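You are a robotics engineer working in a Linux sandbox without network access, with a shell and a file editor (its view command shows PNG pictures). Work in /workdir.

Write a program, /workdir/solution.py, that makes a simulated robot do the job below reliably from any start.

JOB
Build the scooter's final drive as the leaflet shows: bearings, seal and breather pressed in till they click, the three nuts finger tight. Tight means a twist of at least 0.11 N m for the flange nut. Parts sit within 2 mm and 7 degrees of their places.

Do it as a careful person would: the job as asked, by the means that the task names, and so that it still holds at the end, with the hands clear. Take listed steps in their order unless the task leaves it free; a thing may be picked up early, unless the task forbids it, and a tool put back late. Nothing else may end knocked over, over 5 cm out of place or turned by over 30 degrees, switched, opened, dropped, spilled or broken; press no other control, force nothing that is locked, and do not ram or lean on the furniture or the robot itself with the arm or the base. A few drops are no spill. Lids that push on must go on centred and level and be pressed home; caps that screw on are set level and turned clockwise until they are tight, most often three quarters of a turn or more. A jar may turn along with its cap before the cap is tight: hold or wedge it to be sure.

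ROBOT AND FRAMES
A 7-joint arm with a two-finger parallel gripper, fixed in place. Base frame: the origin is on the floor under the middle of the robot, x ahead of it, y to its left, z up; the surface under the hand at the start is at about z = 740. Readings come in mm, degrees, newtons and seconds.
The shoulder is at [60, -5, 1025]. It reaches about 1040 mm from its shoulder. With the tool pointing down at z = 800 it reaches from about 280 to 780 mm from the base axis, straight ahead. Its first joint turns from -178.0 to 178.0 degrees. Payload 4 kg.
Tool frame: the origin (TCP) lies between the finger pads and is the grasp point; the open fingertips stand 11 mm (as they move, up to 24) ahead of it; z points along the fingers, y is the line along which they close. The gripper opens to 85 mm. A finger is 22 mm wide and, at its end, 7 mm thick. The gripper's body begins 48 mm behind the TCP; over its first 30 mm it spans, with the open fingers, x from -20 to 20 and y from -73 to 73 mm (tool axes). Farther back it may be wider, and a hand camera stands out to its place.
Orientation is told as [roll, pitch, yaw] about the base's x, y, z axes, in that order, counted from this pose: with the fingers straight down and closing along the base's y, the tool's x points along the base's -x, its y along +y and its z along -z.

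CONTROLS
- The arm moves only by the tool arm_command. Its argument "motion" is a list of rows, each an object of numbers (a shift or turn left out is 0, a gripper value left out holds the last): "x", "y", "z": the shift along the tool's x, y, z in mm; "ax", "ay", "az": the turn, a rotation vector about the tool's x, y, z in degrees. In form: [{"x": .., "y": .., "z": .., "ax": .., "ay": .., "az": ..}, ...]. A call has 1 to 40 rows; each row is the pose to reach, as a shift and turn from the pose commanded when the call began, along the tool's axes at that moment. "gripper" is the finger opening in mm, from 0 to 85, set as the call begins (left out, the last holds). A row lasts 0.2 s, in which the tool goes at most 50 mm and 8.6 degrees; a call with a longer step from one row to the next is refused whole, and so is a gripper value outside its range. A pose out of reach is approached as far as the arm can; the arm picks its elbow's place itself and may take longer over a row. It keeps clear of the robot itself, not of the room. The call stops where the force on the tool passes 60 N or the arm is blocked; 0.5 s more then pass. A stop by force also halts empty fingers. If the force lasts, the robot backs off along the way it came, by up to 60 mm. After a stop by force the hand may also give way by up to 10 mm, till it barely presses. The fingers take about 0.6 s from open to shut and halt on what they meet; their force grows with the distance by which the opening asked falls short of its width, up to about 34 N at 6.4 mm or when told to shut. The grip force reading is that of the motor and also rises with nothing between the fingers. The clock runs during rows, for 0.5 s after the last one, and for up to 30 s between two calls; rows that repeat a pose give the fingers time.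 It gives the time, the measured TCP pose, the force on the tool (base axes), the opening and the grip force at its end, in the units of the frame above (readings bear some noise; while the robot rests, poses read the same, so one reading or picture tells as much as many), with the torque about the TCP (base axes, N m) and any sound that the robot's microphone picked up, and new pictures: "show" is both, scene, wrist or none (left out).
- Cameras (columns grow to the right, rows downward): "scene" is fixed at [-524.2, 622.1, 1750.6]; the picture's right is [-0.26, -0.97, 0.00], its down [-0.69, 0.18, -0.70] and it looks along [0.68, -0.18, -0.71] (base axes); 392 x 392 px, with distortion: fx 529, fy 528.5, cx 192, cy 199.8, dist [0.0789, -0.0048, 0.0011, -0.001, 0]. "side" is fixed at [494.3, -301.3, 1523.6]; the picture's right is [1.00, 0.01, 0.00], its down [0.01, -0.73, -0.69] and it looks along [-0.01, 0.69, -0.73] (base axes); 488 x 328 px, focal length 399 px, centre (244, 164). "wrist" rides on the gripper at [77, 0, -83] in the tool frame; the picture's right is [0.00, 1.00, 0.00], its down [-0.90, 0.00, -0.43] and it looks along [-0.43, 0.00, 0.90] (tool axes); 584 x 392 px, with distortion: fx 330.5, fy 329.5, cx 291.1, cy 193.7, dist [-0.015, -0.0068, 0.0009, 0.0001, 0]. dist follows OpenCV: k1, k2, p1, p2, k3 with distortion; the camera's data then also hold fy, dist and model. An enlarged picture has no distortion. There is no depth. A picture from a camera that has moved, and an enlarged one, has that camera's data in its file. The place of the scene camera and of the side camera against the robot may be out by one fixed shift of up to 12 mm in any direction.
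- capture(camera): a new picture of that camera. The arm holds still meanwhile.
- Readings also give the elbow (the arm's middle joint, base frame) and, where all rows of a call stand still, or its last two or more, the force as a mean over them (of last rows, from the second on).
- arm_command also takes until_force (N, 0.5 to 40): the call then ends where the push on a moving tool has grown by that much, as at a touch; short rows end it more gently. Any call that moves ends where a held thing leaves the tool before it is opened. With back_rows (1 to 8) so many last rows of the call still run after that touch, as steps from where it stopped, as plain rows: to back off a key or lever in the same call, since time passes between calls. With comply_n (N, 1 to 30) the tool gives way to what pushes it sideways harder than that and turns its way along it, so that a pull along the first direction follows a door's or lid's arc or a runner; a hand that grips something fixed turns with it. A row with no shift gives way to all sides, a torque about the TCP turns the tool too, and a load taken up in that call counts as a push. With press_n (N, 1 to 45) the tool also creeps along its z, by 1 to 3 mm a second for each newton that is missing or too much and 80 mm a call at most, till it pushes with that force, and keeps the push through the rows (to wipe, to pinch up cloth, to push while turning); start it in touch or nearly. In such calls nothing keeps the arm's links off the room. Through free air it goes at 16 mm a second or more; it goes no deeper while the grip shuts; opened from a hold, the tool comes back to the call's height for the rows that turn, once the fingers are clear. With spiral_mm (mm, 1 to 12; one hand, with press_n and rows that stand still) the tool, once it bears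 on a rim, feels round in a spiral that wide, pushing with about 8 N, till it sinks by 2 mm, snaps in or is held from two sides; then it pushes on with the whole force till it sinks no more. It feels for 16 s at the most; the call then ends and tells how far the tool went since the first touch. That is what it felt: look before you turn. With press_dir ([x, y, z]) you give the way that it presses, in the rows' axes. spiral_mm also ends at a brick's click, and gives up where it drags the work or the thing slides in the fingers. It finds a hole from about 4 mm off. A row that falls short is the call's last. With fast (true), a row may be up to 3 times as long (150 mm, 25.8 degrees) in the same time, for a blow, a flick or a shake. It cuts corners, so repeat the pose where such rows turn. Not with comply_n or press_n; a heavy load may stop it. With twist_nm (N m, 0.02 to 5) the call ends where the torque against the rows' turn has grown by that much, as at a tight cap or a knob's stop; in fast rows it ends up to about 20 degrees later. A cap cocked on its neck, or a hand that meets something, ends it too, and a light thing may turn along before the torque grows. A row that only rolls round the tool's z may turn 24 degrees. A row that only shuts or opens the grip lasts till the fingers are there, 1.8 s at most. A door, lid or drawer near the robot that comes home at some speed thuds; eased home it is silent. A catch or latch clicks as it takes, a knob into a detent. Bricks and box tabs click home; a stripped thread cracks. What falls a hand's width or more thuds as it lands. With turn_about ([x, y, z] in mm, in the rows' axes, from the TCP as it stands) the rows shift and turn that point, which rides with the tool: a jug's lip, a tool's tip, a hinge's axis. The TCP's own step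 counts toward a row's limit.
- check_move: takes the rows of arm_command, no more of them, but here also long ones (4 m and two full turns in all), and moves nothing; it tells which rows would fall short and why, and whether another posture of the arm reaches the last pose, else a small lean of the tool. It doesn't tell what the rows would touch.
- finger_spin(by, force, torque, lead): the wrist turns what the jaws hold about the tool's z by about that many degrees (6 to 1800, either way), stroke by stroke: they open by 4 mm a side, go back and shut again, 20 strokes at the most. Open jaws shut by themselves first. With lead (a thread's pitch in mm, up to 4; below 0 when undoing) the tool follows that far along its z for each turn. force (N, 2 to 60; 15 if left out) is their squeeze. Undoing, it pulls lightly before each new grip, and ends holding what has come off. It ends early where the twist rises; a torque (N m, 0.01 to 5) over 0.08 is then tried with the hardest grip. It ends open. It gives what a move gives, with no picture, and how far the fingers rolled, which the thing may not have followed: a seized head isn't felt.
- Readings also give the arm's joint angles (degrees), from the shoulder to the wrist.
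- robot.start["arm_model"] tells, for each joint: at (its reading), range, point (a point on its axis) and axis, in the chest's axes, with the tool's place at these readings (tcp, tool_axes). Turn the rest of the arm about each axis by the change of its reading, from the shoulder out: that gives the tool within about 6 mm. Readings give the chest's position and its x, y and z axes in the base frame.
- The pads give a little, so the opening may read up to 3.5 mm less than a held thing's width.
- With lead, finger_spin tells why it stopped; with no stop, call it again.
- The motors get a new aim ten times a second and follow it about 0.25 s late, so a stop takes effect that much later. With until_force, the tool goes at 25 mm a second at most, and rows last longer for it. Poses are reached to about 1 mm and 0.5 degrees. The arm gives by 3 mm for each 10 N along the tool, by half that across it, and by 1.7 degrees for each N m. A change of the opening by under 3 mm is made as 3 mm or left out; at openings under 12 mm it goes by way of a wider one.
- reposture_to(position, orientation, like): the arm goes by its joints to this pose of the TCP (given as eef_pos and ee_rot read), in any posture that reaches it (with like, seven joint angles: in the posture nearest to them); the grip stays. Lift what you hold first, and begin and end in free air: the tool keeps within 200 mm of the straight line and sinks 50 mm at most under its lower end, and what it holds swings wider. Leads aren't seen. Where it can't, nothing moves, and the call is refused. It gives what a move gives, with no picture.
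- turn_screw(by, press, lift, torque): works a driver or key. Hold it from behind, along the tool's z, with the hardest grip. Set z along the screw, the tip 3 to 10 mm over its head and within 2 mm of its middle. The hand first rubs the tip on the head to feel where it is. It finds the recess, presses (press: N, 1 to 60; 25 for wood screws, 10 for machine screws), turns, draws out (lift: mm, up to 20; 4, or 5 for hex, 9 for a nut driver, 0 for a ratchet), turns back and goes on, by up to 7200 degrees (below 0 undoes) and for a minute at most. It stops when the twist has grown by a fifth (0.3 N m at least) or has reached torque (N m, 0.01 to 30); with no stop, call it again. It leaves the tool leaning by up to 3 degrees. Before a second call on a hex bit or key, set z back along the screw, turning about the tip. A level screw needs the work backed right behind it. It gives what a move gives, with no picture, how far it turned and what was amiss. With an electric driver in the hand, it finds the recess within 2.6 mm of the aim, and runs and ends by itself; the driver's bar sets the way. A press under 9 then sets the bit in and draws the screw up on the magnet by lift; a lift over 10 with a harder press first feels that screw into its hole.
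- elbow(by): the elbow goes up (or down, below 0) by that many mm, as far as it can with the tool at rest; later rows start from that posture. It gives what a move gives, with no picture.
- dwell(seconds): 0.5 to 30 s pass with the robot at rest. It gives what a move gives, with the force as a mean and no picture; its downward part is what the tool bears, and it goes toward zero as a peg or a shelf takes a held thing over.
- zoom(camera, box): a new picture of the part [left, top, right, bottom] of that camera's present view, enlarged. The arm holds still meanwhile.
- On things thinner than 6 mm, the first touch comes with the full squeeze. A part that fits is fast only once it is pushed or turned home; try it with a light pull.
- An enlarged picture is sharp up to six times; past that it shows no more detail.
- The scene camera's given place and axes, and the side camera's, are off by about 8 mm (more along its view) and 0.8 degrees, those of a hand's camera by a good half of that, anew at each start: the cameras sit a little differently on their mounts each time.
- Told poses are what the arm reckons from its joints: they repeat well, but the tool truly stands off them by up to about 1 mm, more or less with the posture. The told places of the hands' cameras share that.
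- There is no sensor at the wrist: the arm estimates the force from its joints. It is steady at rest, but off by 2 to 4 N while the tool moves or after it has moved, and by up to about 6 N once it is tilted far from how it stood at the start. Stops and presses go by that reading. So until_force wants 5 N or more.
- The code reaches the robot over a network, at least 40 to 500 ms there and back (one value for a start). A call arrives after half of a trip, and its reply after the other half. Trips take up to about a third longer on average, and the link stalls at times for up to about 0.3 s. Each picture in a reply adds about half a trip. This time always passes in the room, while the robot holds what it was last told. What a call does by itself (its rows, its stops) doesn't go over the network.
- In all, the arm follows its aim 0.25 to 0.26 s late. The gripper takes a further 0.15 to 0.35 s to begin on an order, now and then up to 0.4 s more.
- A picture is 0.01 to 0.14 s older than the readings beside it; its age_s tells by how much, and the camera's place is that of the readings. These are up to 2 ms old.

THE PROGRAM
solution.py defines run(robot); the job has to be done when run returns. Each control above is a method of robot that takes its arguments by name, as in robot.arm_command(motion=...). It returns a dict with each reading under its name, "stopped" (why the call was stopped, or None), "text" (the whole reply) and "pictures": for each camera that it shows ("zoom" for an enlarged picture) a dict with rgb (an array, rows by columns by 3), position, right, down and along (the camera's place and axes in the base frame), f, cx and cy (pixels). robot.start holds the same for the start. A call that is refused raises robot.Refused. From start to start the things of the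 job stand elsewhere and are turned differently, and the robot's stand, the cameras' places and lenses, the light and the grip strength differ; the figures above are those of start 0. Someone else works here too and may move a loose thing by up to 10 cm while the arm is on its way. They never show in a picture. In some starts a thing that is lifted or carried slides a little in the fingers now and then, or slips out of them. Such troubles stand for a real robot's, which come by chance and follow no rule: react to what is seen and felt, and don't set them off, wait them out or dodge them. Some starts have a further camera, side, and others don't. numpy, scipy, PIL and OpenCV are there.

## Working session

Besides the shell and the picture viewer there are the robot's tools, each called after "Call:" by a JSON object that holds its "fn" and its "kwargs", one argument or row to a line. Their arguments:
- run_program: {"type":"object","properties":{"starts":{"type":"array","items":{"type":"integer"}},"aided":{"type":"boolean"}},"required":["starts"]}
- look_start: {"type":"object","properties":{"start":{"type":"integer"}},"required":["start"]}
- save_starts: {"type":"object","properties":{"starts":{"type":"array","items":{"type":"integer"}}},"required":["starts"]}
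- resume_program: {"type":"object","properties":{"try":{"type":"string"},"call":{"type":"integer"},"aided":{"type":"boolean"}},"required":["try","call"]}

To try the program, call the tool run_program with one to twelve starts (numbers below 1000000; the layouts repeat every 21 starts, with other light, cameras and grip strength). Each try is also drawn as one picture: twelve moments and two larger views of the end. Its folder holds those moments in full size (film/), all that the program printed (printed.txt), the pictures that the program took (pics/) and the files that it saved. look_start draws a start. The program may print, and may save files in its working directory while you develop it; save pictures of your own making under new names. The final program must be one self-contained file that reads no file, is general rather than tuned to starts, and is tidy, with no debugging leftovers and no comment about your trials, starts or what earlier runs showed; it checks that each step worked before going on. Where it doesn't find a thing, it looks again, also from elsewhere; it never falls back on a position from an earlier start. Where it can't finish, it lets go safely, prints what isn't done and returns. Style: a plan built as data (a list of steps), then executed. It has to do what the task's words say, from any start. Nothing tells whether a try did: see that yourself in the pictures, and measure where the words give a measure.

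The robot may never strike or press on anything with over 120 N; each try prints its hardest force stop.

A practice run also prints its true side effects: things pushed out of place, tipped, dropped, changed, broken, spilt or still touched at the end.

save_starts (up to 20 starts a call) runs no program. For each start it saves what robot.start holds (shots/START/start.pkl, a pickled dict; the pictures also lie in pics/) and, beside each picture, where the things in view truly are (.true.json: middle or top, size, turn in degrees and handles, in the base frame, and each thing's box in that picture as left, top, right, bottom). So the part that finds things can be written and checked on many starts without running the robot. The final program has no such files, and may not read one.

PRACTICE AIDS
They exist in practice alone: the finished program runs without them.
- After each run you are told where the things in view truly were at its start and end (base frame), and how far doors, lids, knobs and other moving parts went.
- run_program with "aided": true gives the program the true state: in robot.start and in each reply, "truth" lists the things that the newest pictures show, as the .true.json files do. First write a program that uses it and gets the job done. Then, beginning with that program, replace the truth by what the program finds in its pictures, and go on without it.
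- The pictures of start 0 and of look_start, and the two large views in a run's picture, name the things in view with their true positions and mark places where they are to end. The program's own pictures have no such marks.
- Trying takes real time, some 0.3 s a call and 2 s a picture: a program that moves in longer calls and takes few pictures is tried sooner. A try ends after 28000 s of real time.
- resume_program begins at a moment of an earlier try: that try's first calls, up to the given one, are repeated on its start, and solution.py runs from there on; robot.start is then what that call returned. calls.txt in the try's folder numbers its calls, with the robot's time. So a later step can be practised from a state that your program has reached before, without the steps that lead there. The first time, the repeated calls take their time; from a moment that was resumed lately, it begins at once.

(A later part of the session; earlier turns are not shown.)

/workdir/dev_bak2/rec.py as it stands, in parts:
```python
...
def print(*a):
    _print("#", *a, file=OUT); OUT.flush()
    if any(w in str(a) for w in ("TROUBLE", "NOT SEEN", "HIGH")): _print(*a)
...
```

View /workdir/pics/end_all.png

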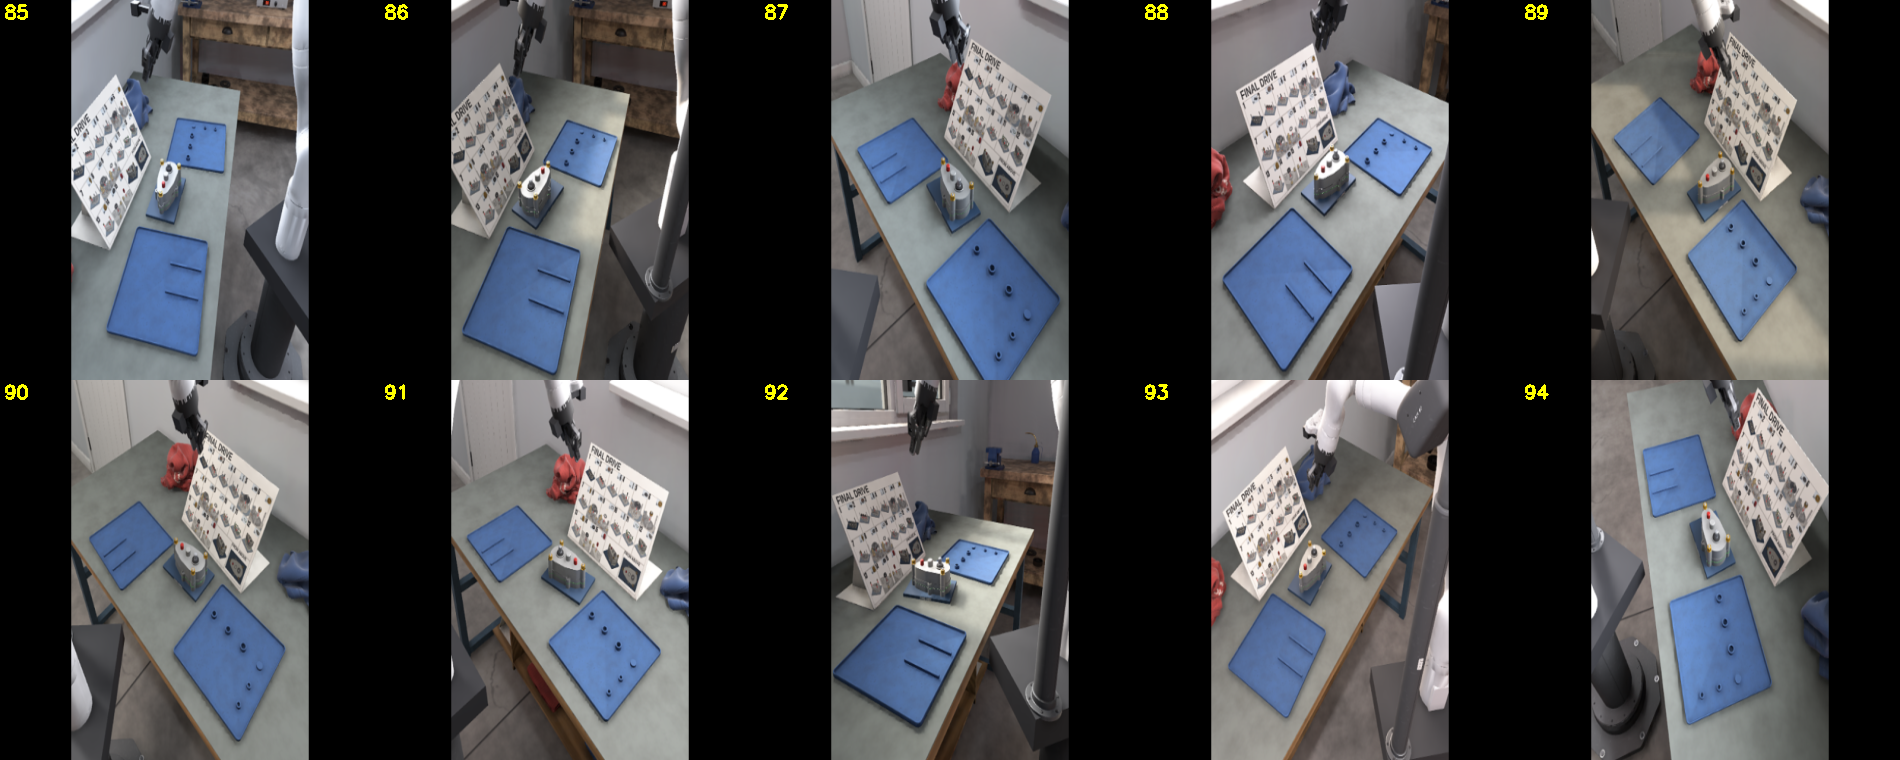

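View /workdir/pics/end_last.png

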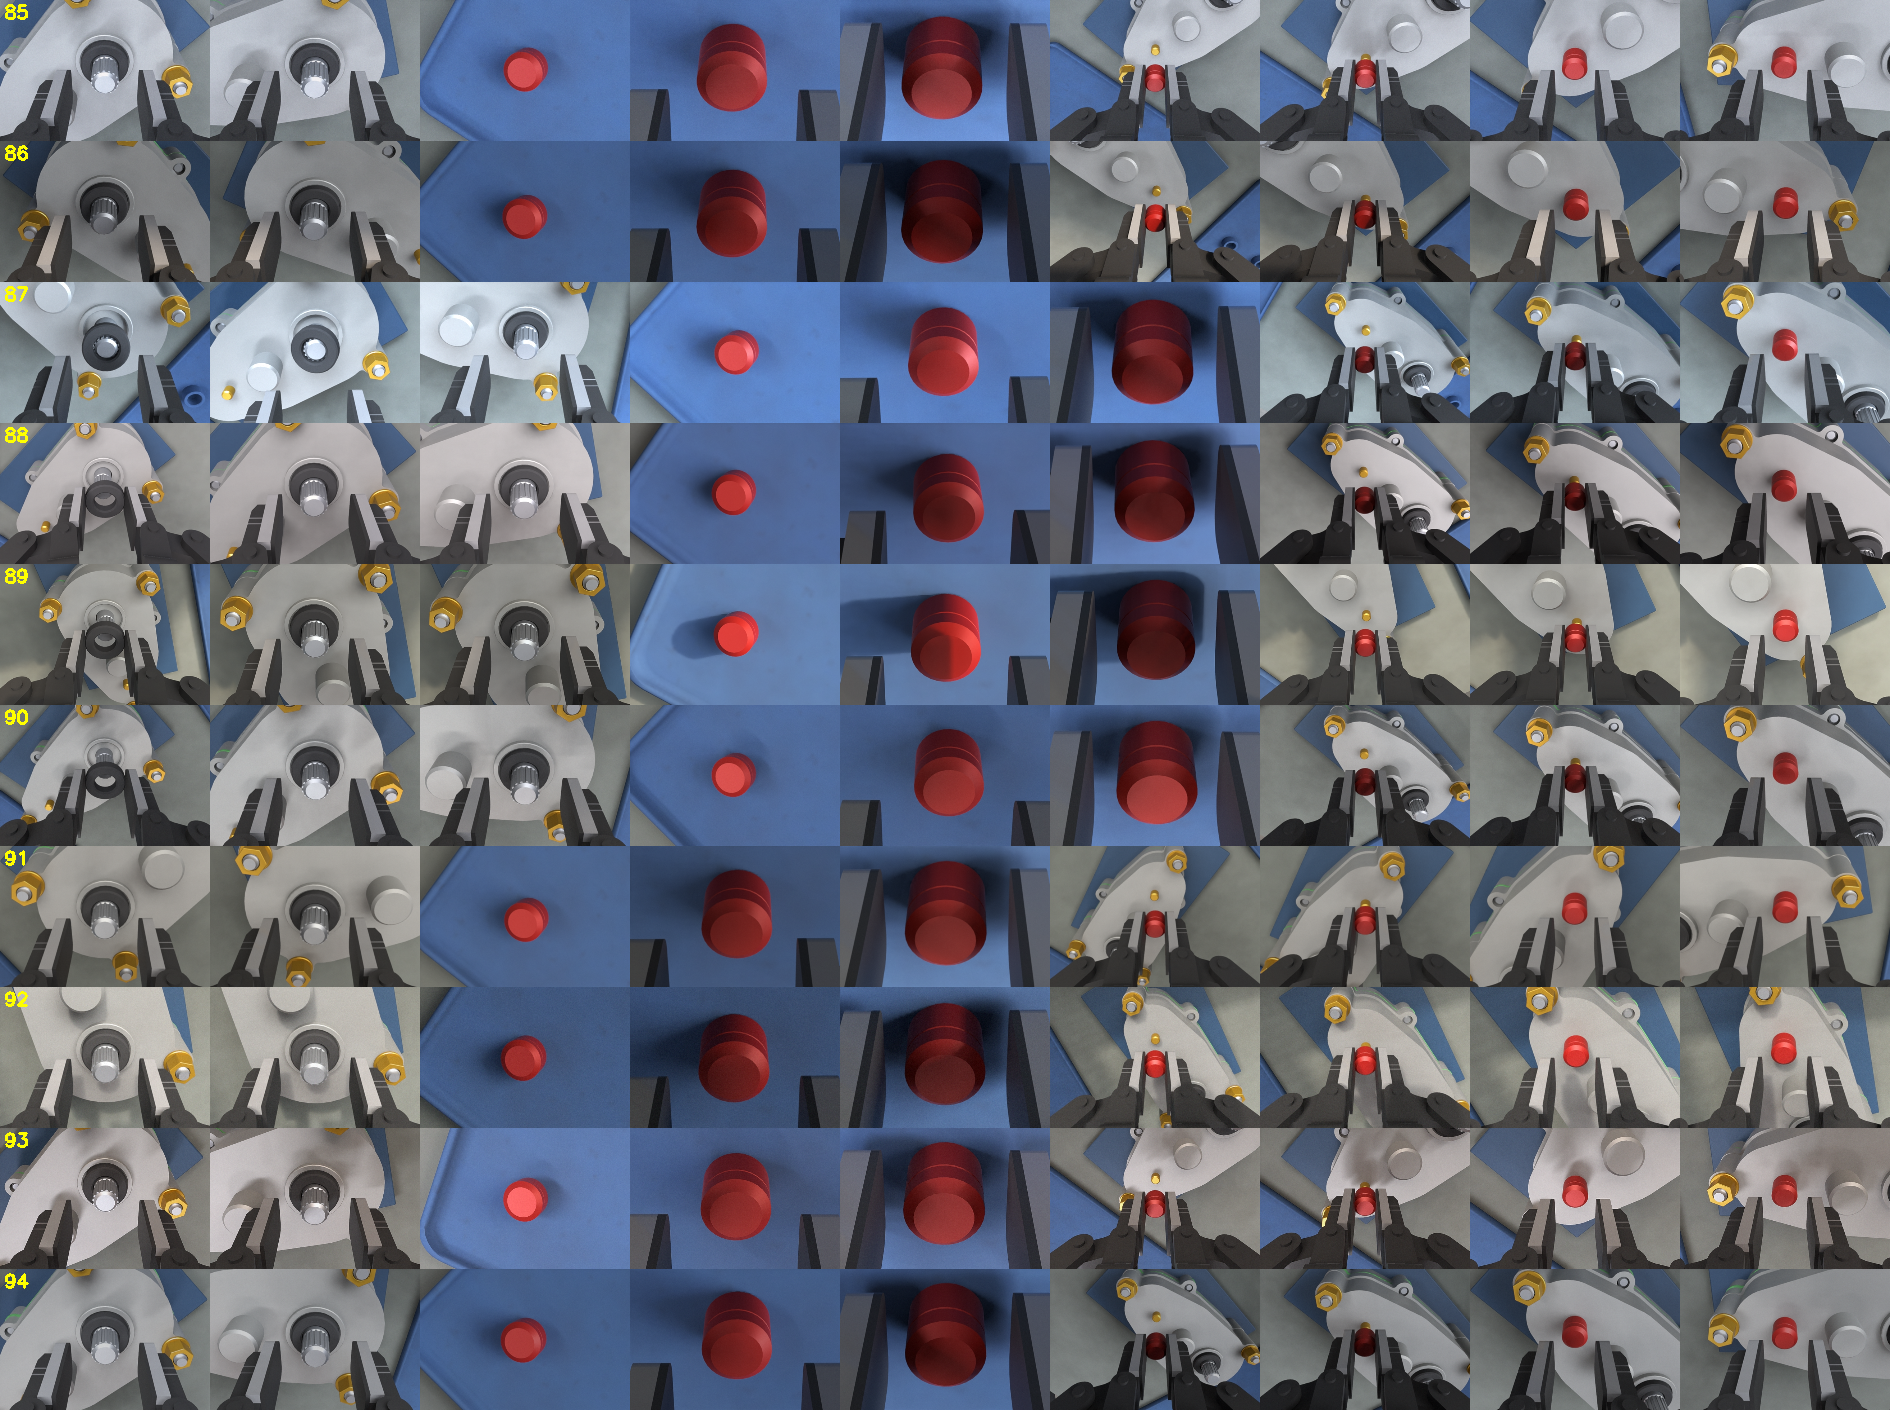

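```bash
cd /workdir && cat > dev/endv3.py <<'EOF'
import sys, glob, cv2, numpy as np
run=sys.argv[1]; out=[]
for d in sorted(glob.glob(f'runs/{run}_start*')):
    best=[]
    fs=sorted(glob.glob(d+'/pics/*.png'))
    for i,f in enumerate(fs):
        im=cv2.imread(f); h=cv2.cvtColor(cv2.resize(im,(292,196)),cv2.COLOR_BGR2HSV)
        g=((h[...,0]>45)&(h[...,0]<80)&(h[...,1]>90)&(h[...,2]>60)).mean()
        gold=((h[...,0]>10)&(h[...,0]<30)&(h[...,1]>110)&(h[...,2]>70)).mean()
        if g>0.004 and gold>0.003: best.append(f)
    pick=best[-2:] if len(best)>1 else best*2
    ims=[cv2.resize(cv2.imread(f),(470,315)) for f in pick]
    cv2.putText(ims[0],d.split('start')[1],(4,18),0,0.6,(0,255,255),2)
    out.append(np.hstack(ims)); print(d,[p.split('/')[-1] for p in pick])
cv2.imwrite('pics/open_all.png',np.vstack([np.hstack(out[i:i+2]) for i in range(0,10,2)]))
EOF
timeout 120 python3 dev/endv3.py 040; md5sum solution.py runs/040_start85/solution.py; grep -n -E "open\(|imwrite|np\.load|pickle|truth|start [0-9]|trial|debug|TODO" solution.py; grep -n "print(" solution.py; grep -n "^import\|^from" solution.py
```

```text
runs/040_start85 ['310_zoom.png', '316_zoom.png']
runs/040_start86 ['352_zoom.png', '363_zoom.png']
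runs/040_start87 ['334_zoom.png', '338_zoom.png']
runs/040_start88 ['311_zoom.png', '316_zoom.png']
runs/040_start89 ['460_zoom.png', '465_zoom.png']
runs/040_start90 ['318_zoom.png', '328_zoom.png']
runs/040_start91 ['308_zoom.png', '313_zoom.png']
runs/040_start92 ['377_zoom.png', '379_zoom.png']
runs/040_start93 ['311_zoom.png', '317_zoom.png']
runs/040_start94 ['343_zoom.png', '348_zoom.png']
b5e58e8fdfd4c18c40357f1d49650c57  solution.py
b5e58e8fdfd4c18c40357f1d49650c57  runs/040_start85/solution.py
2054:                print(f"Mishap with the {step.name}: {trouble}.")
2071:            print(f"The hand could not withdraw: {trouble}.")
2082:        print(f"Stopped because {trouble}. Not done: {left}.")
6:import itertools
7:from contextlib import suppress
8:from copy import copy
9:from dataclasses import dataclass
11:import cv2
12:import numpy as np
13:from numpy.linalg import inv, norm
14:from scipy.ndimage import gaussian_filter
15:from scipy.optimize import minimize
16:from scipy.spatial.transform import Rotation
```

View /workdir/pics/open_all.png

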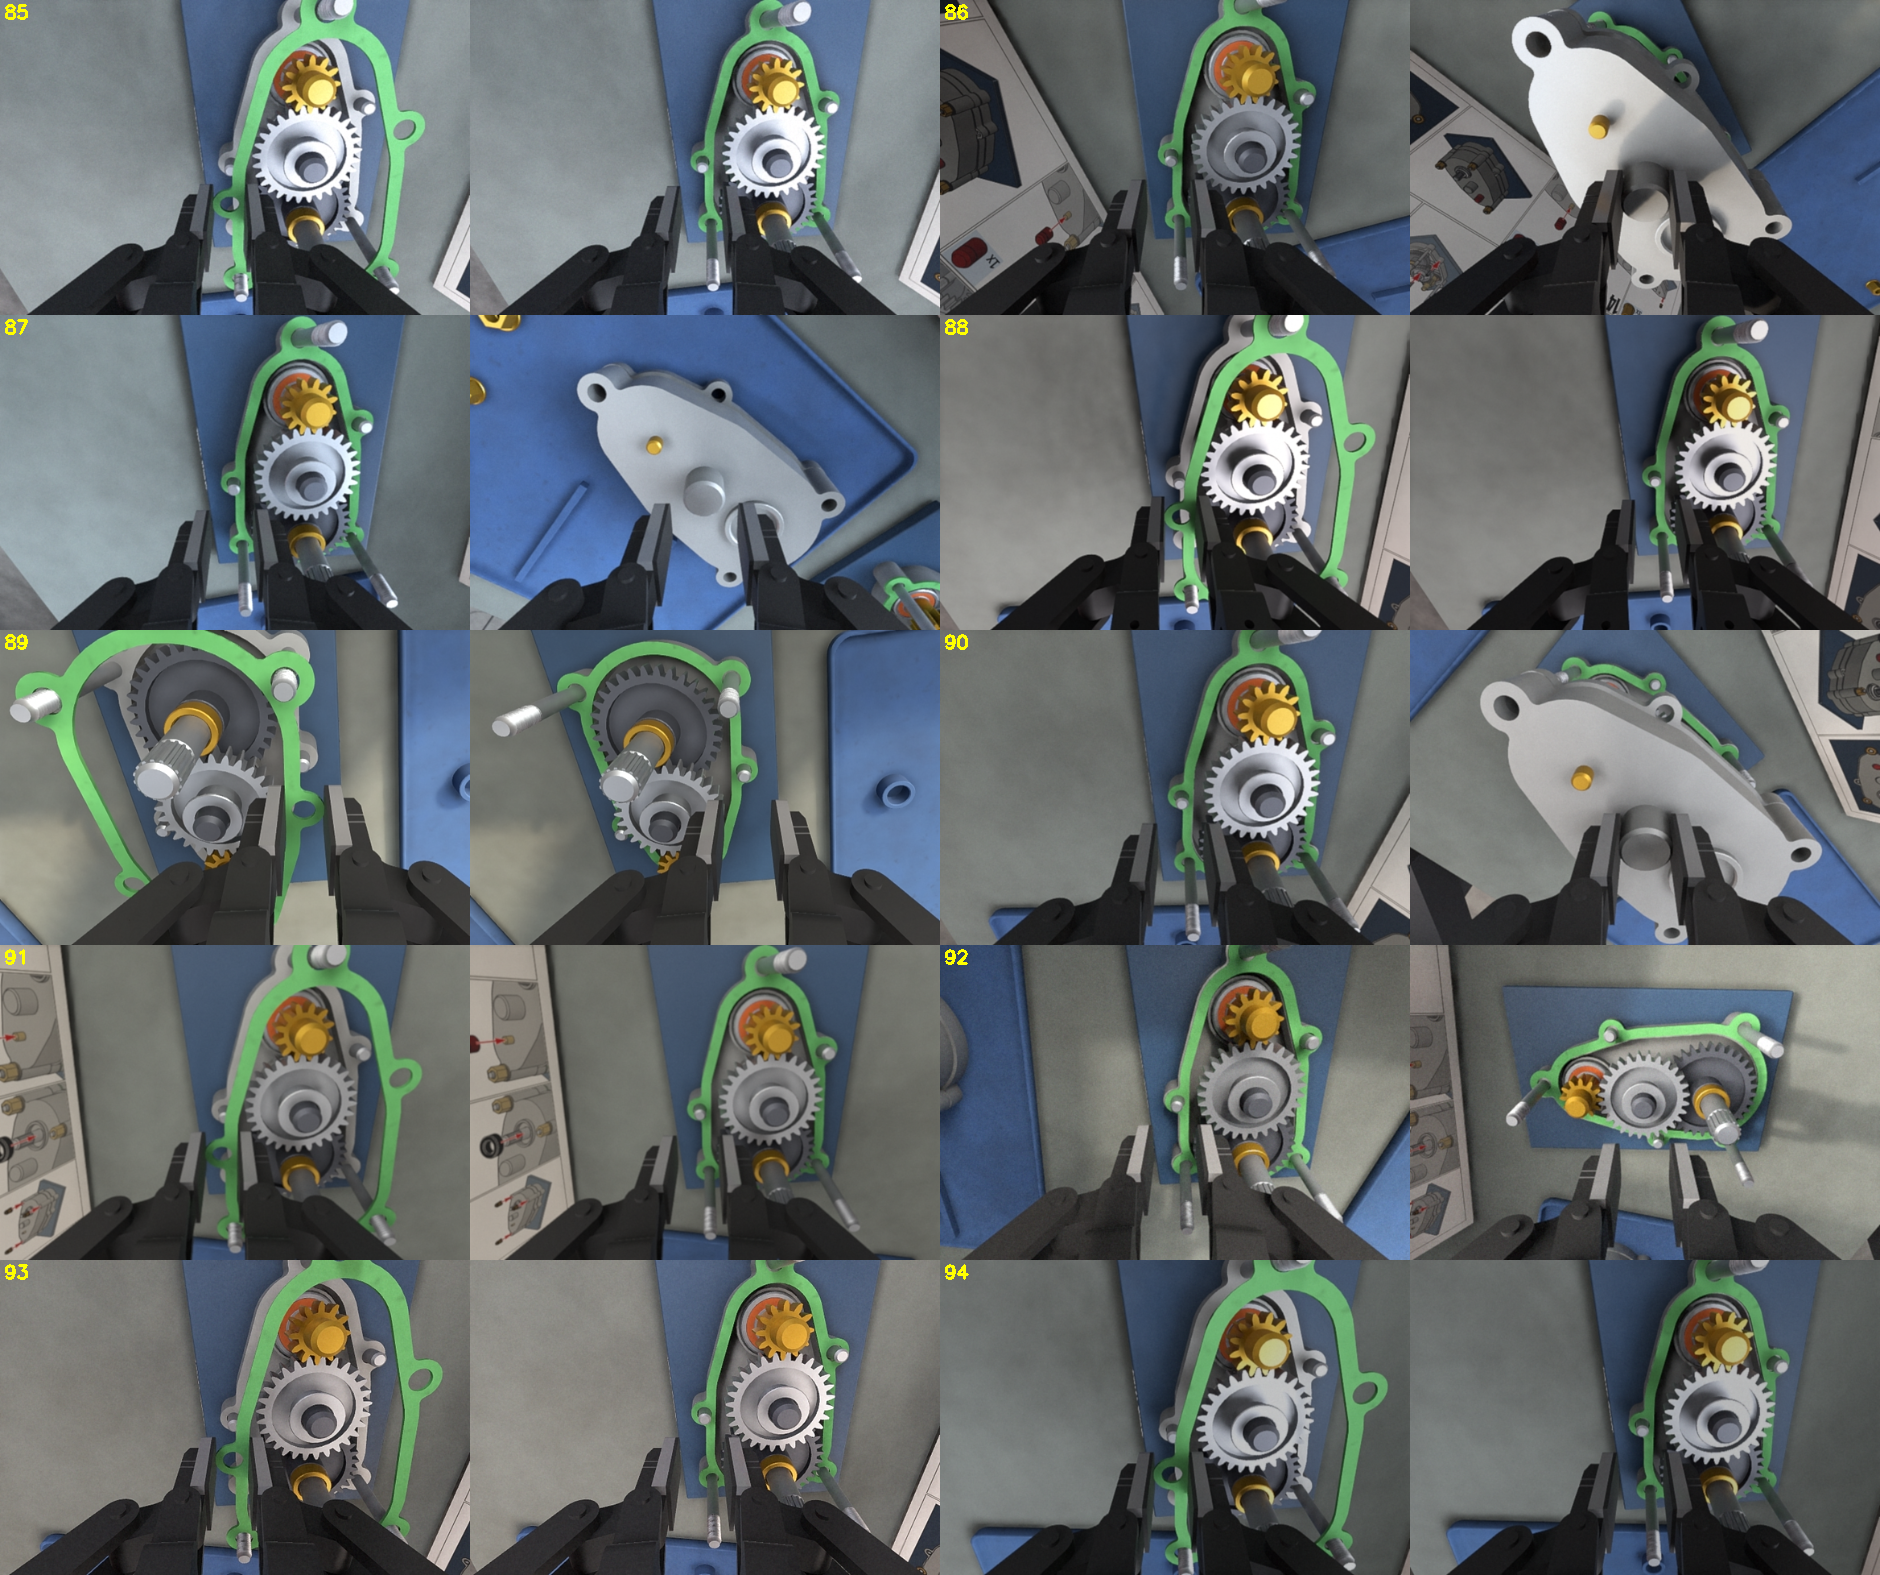

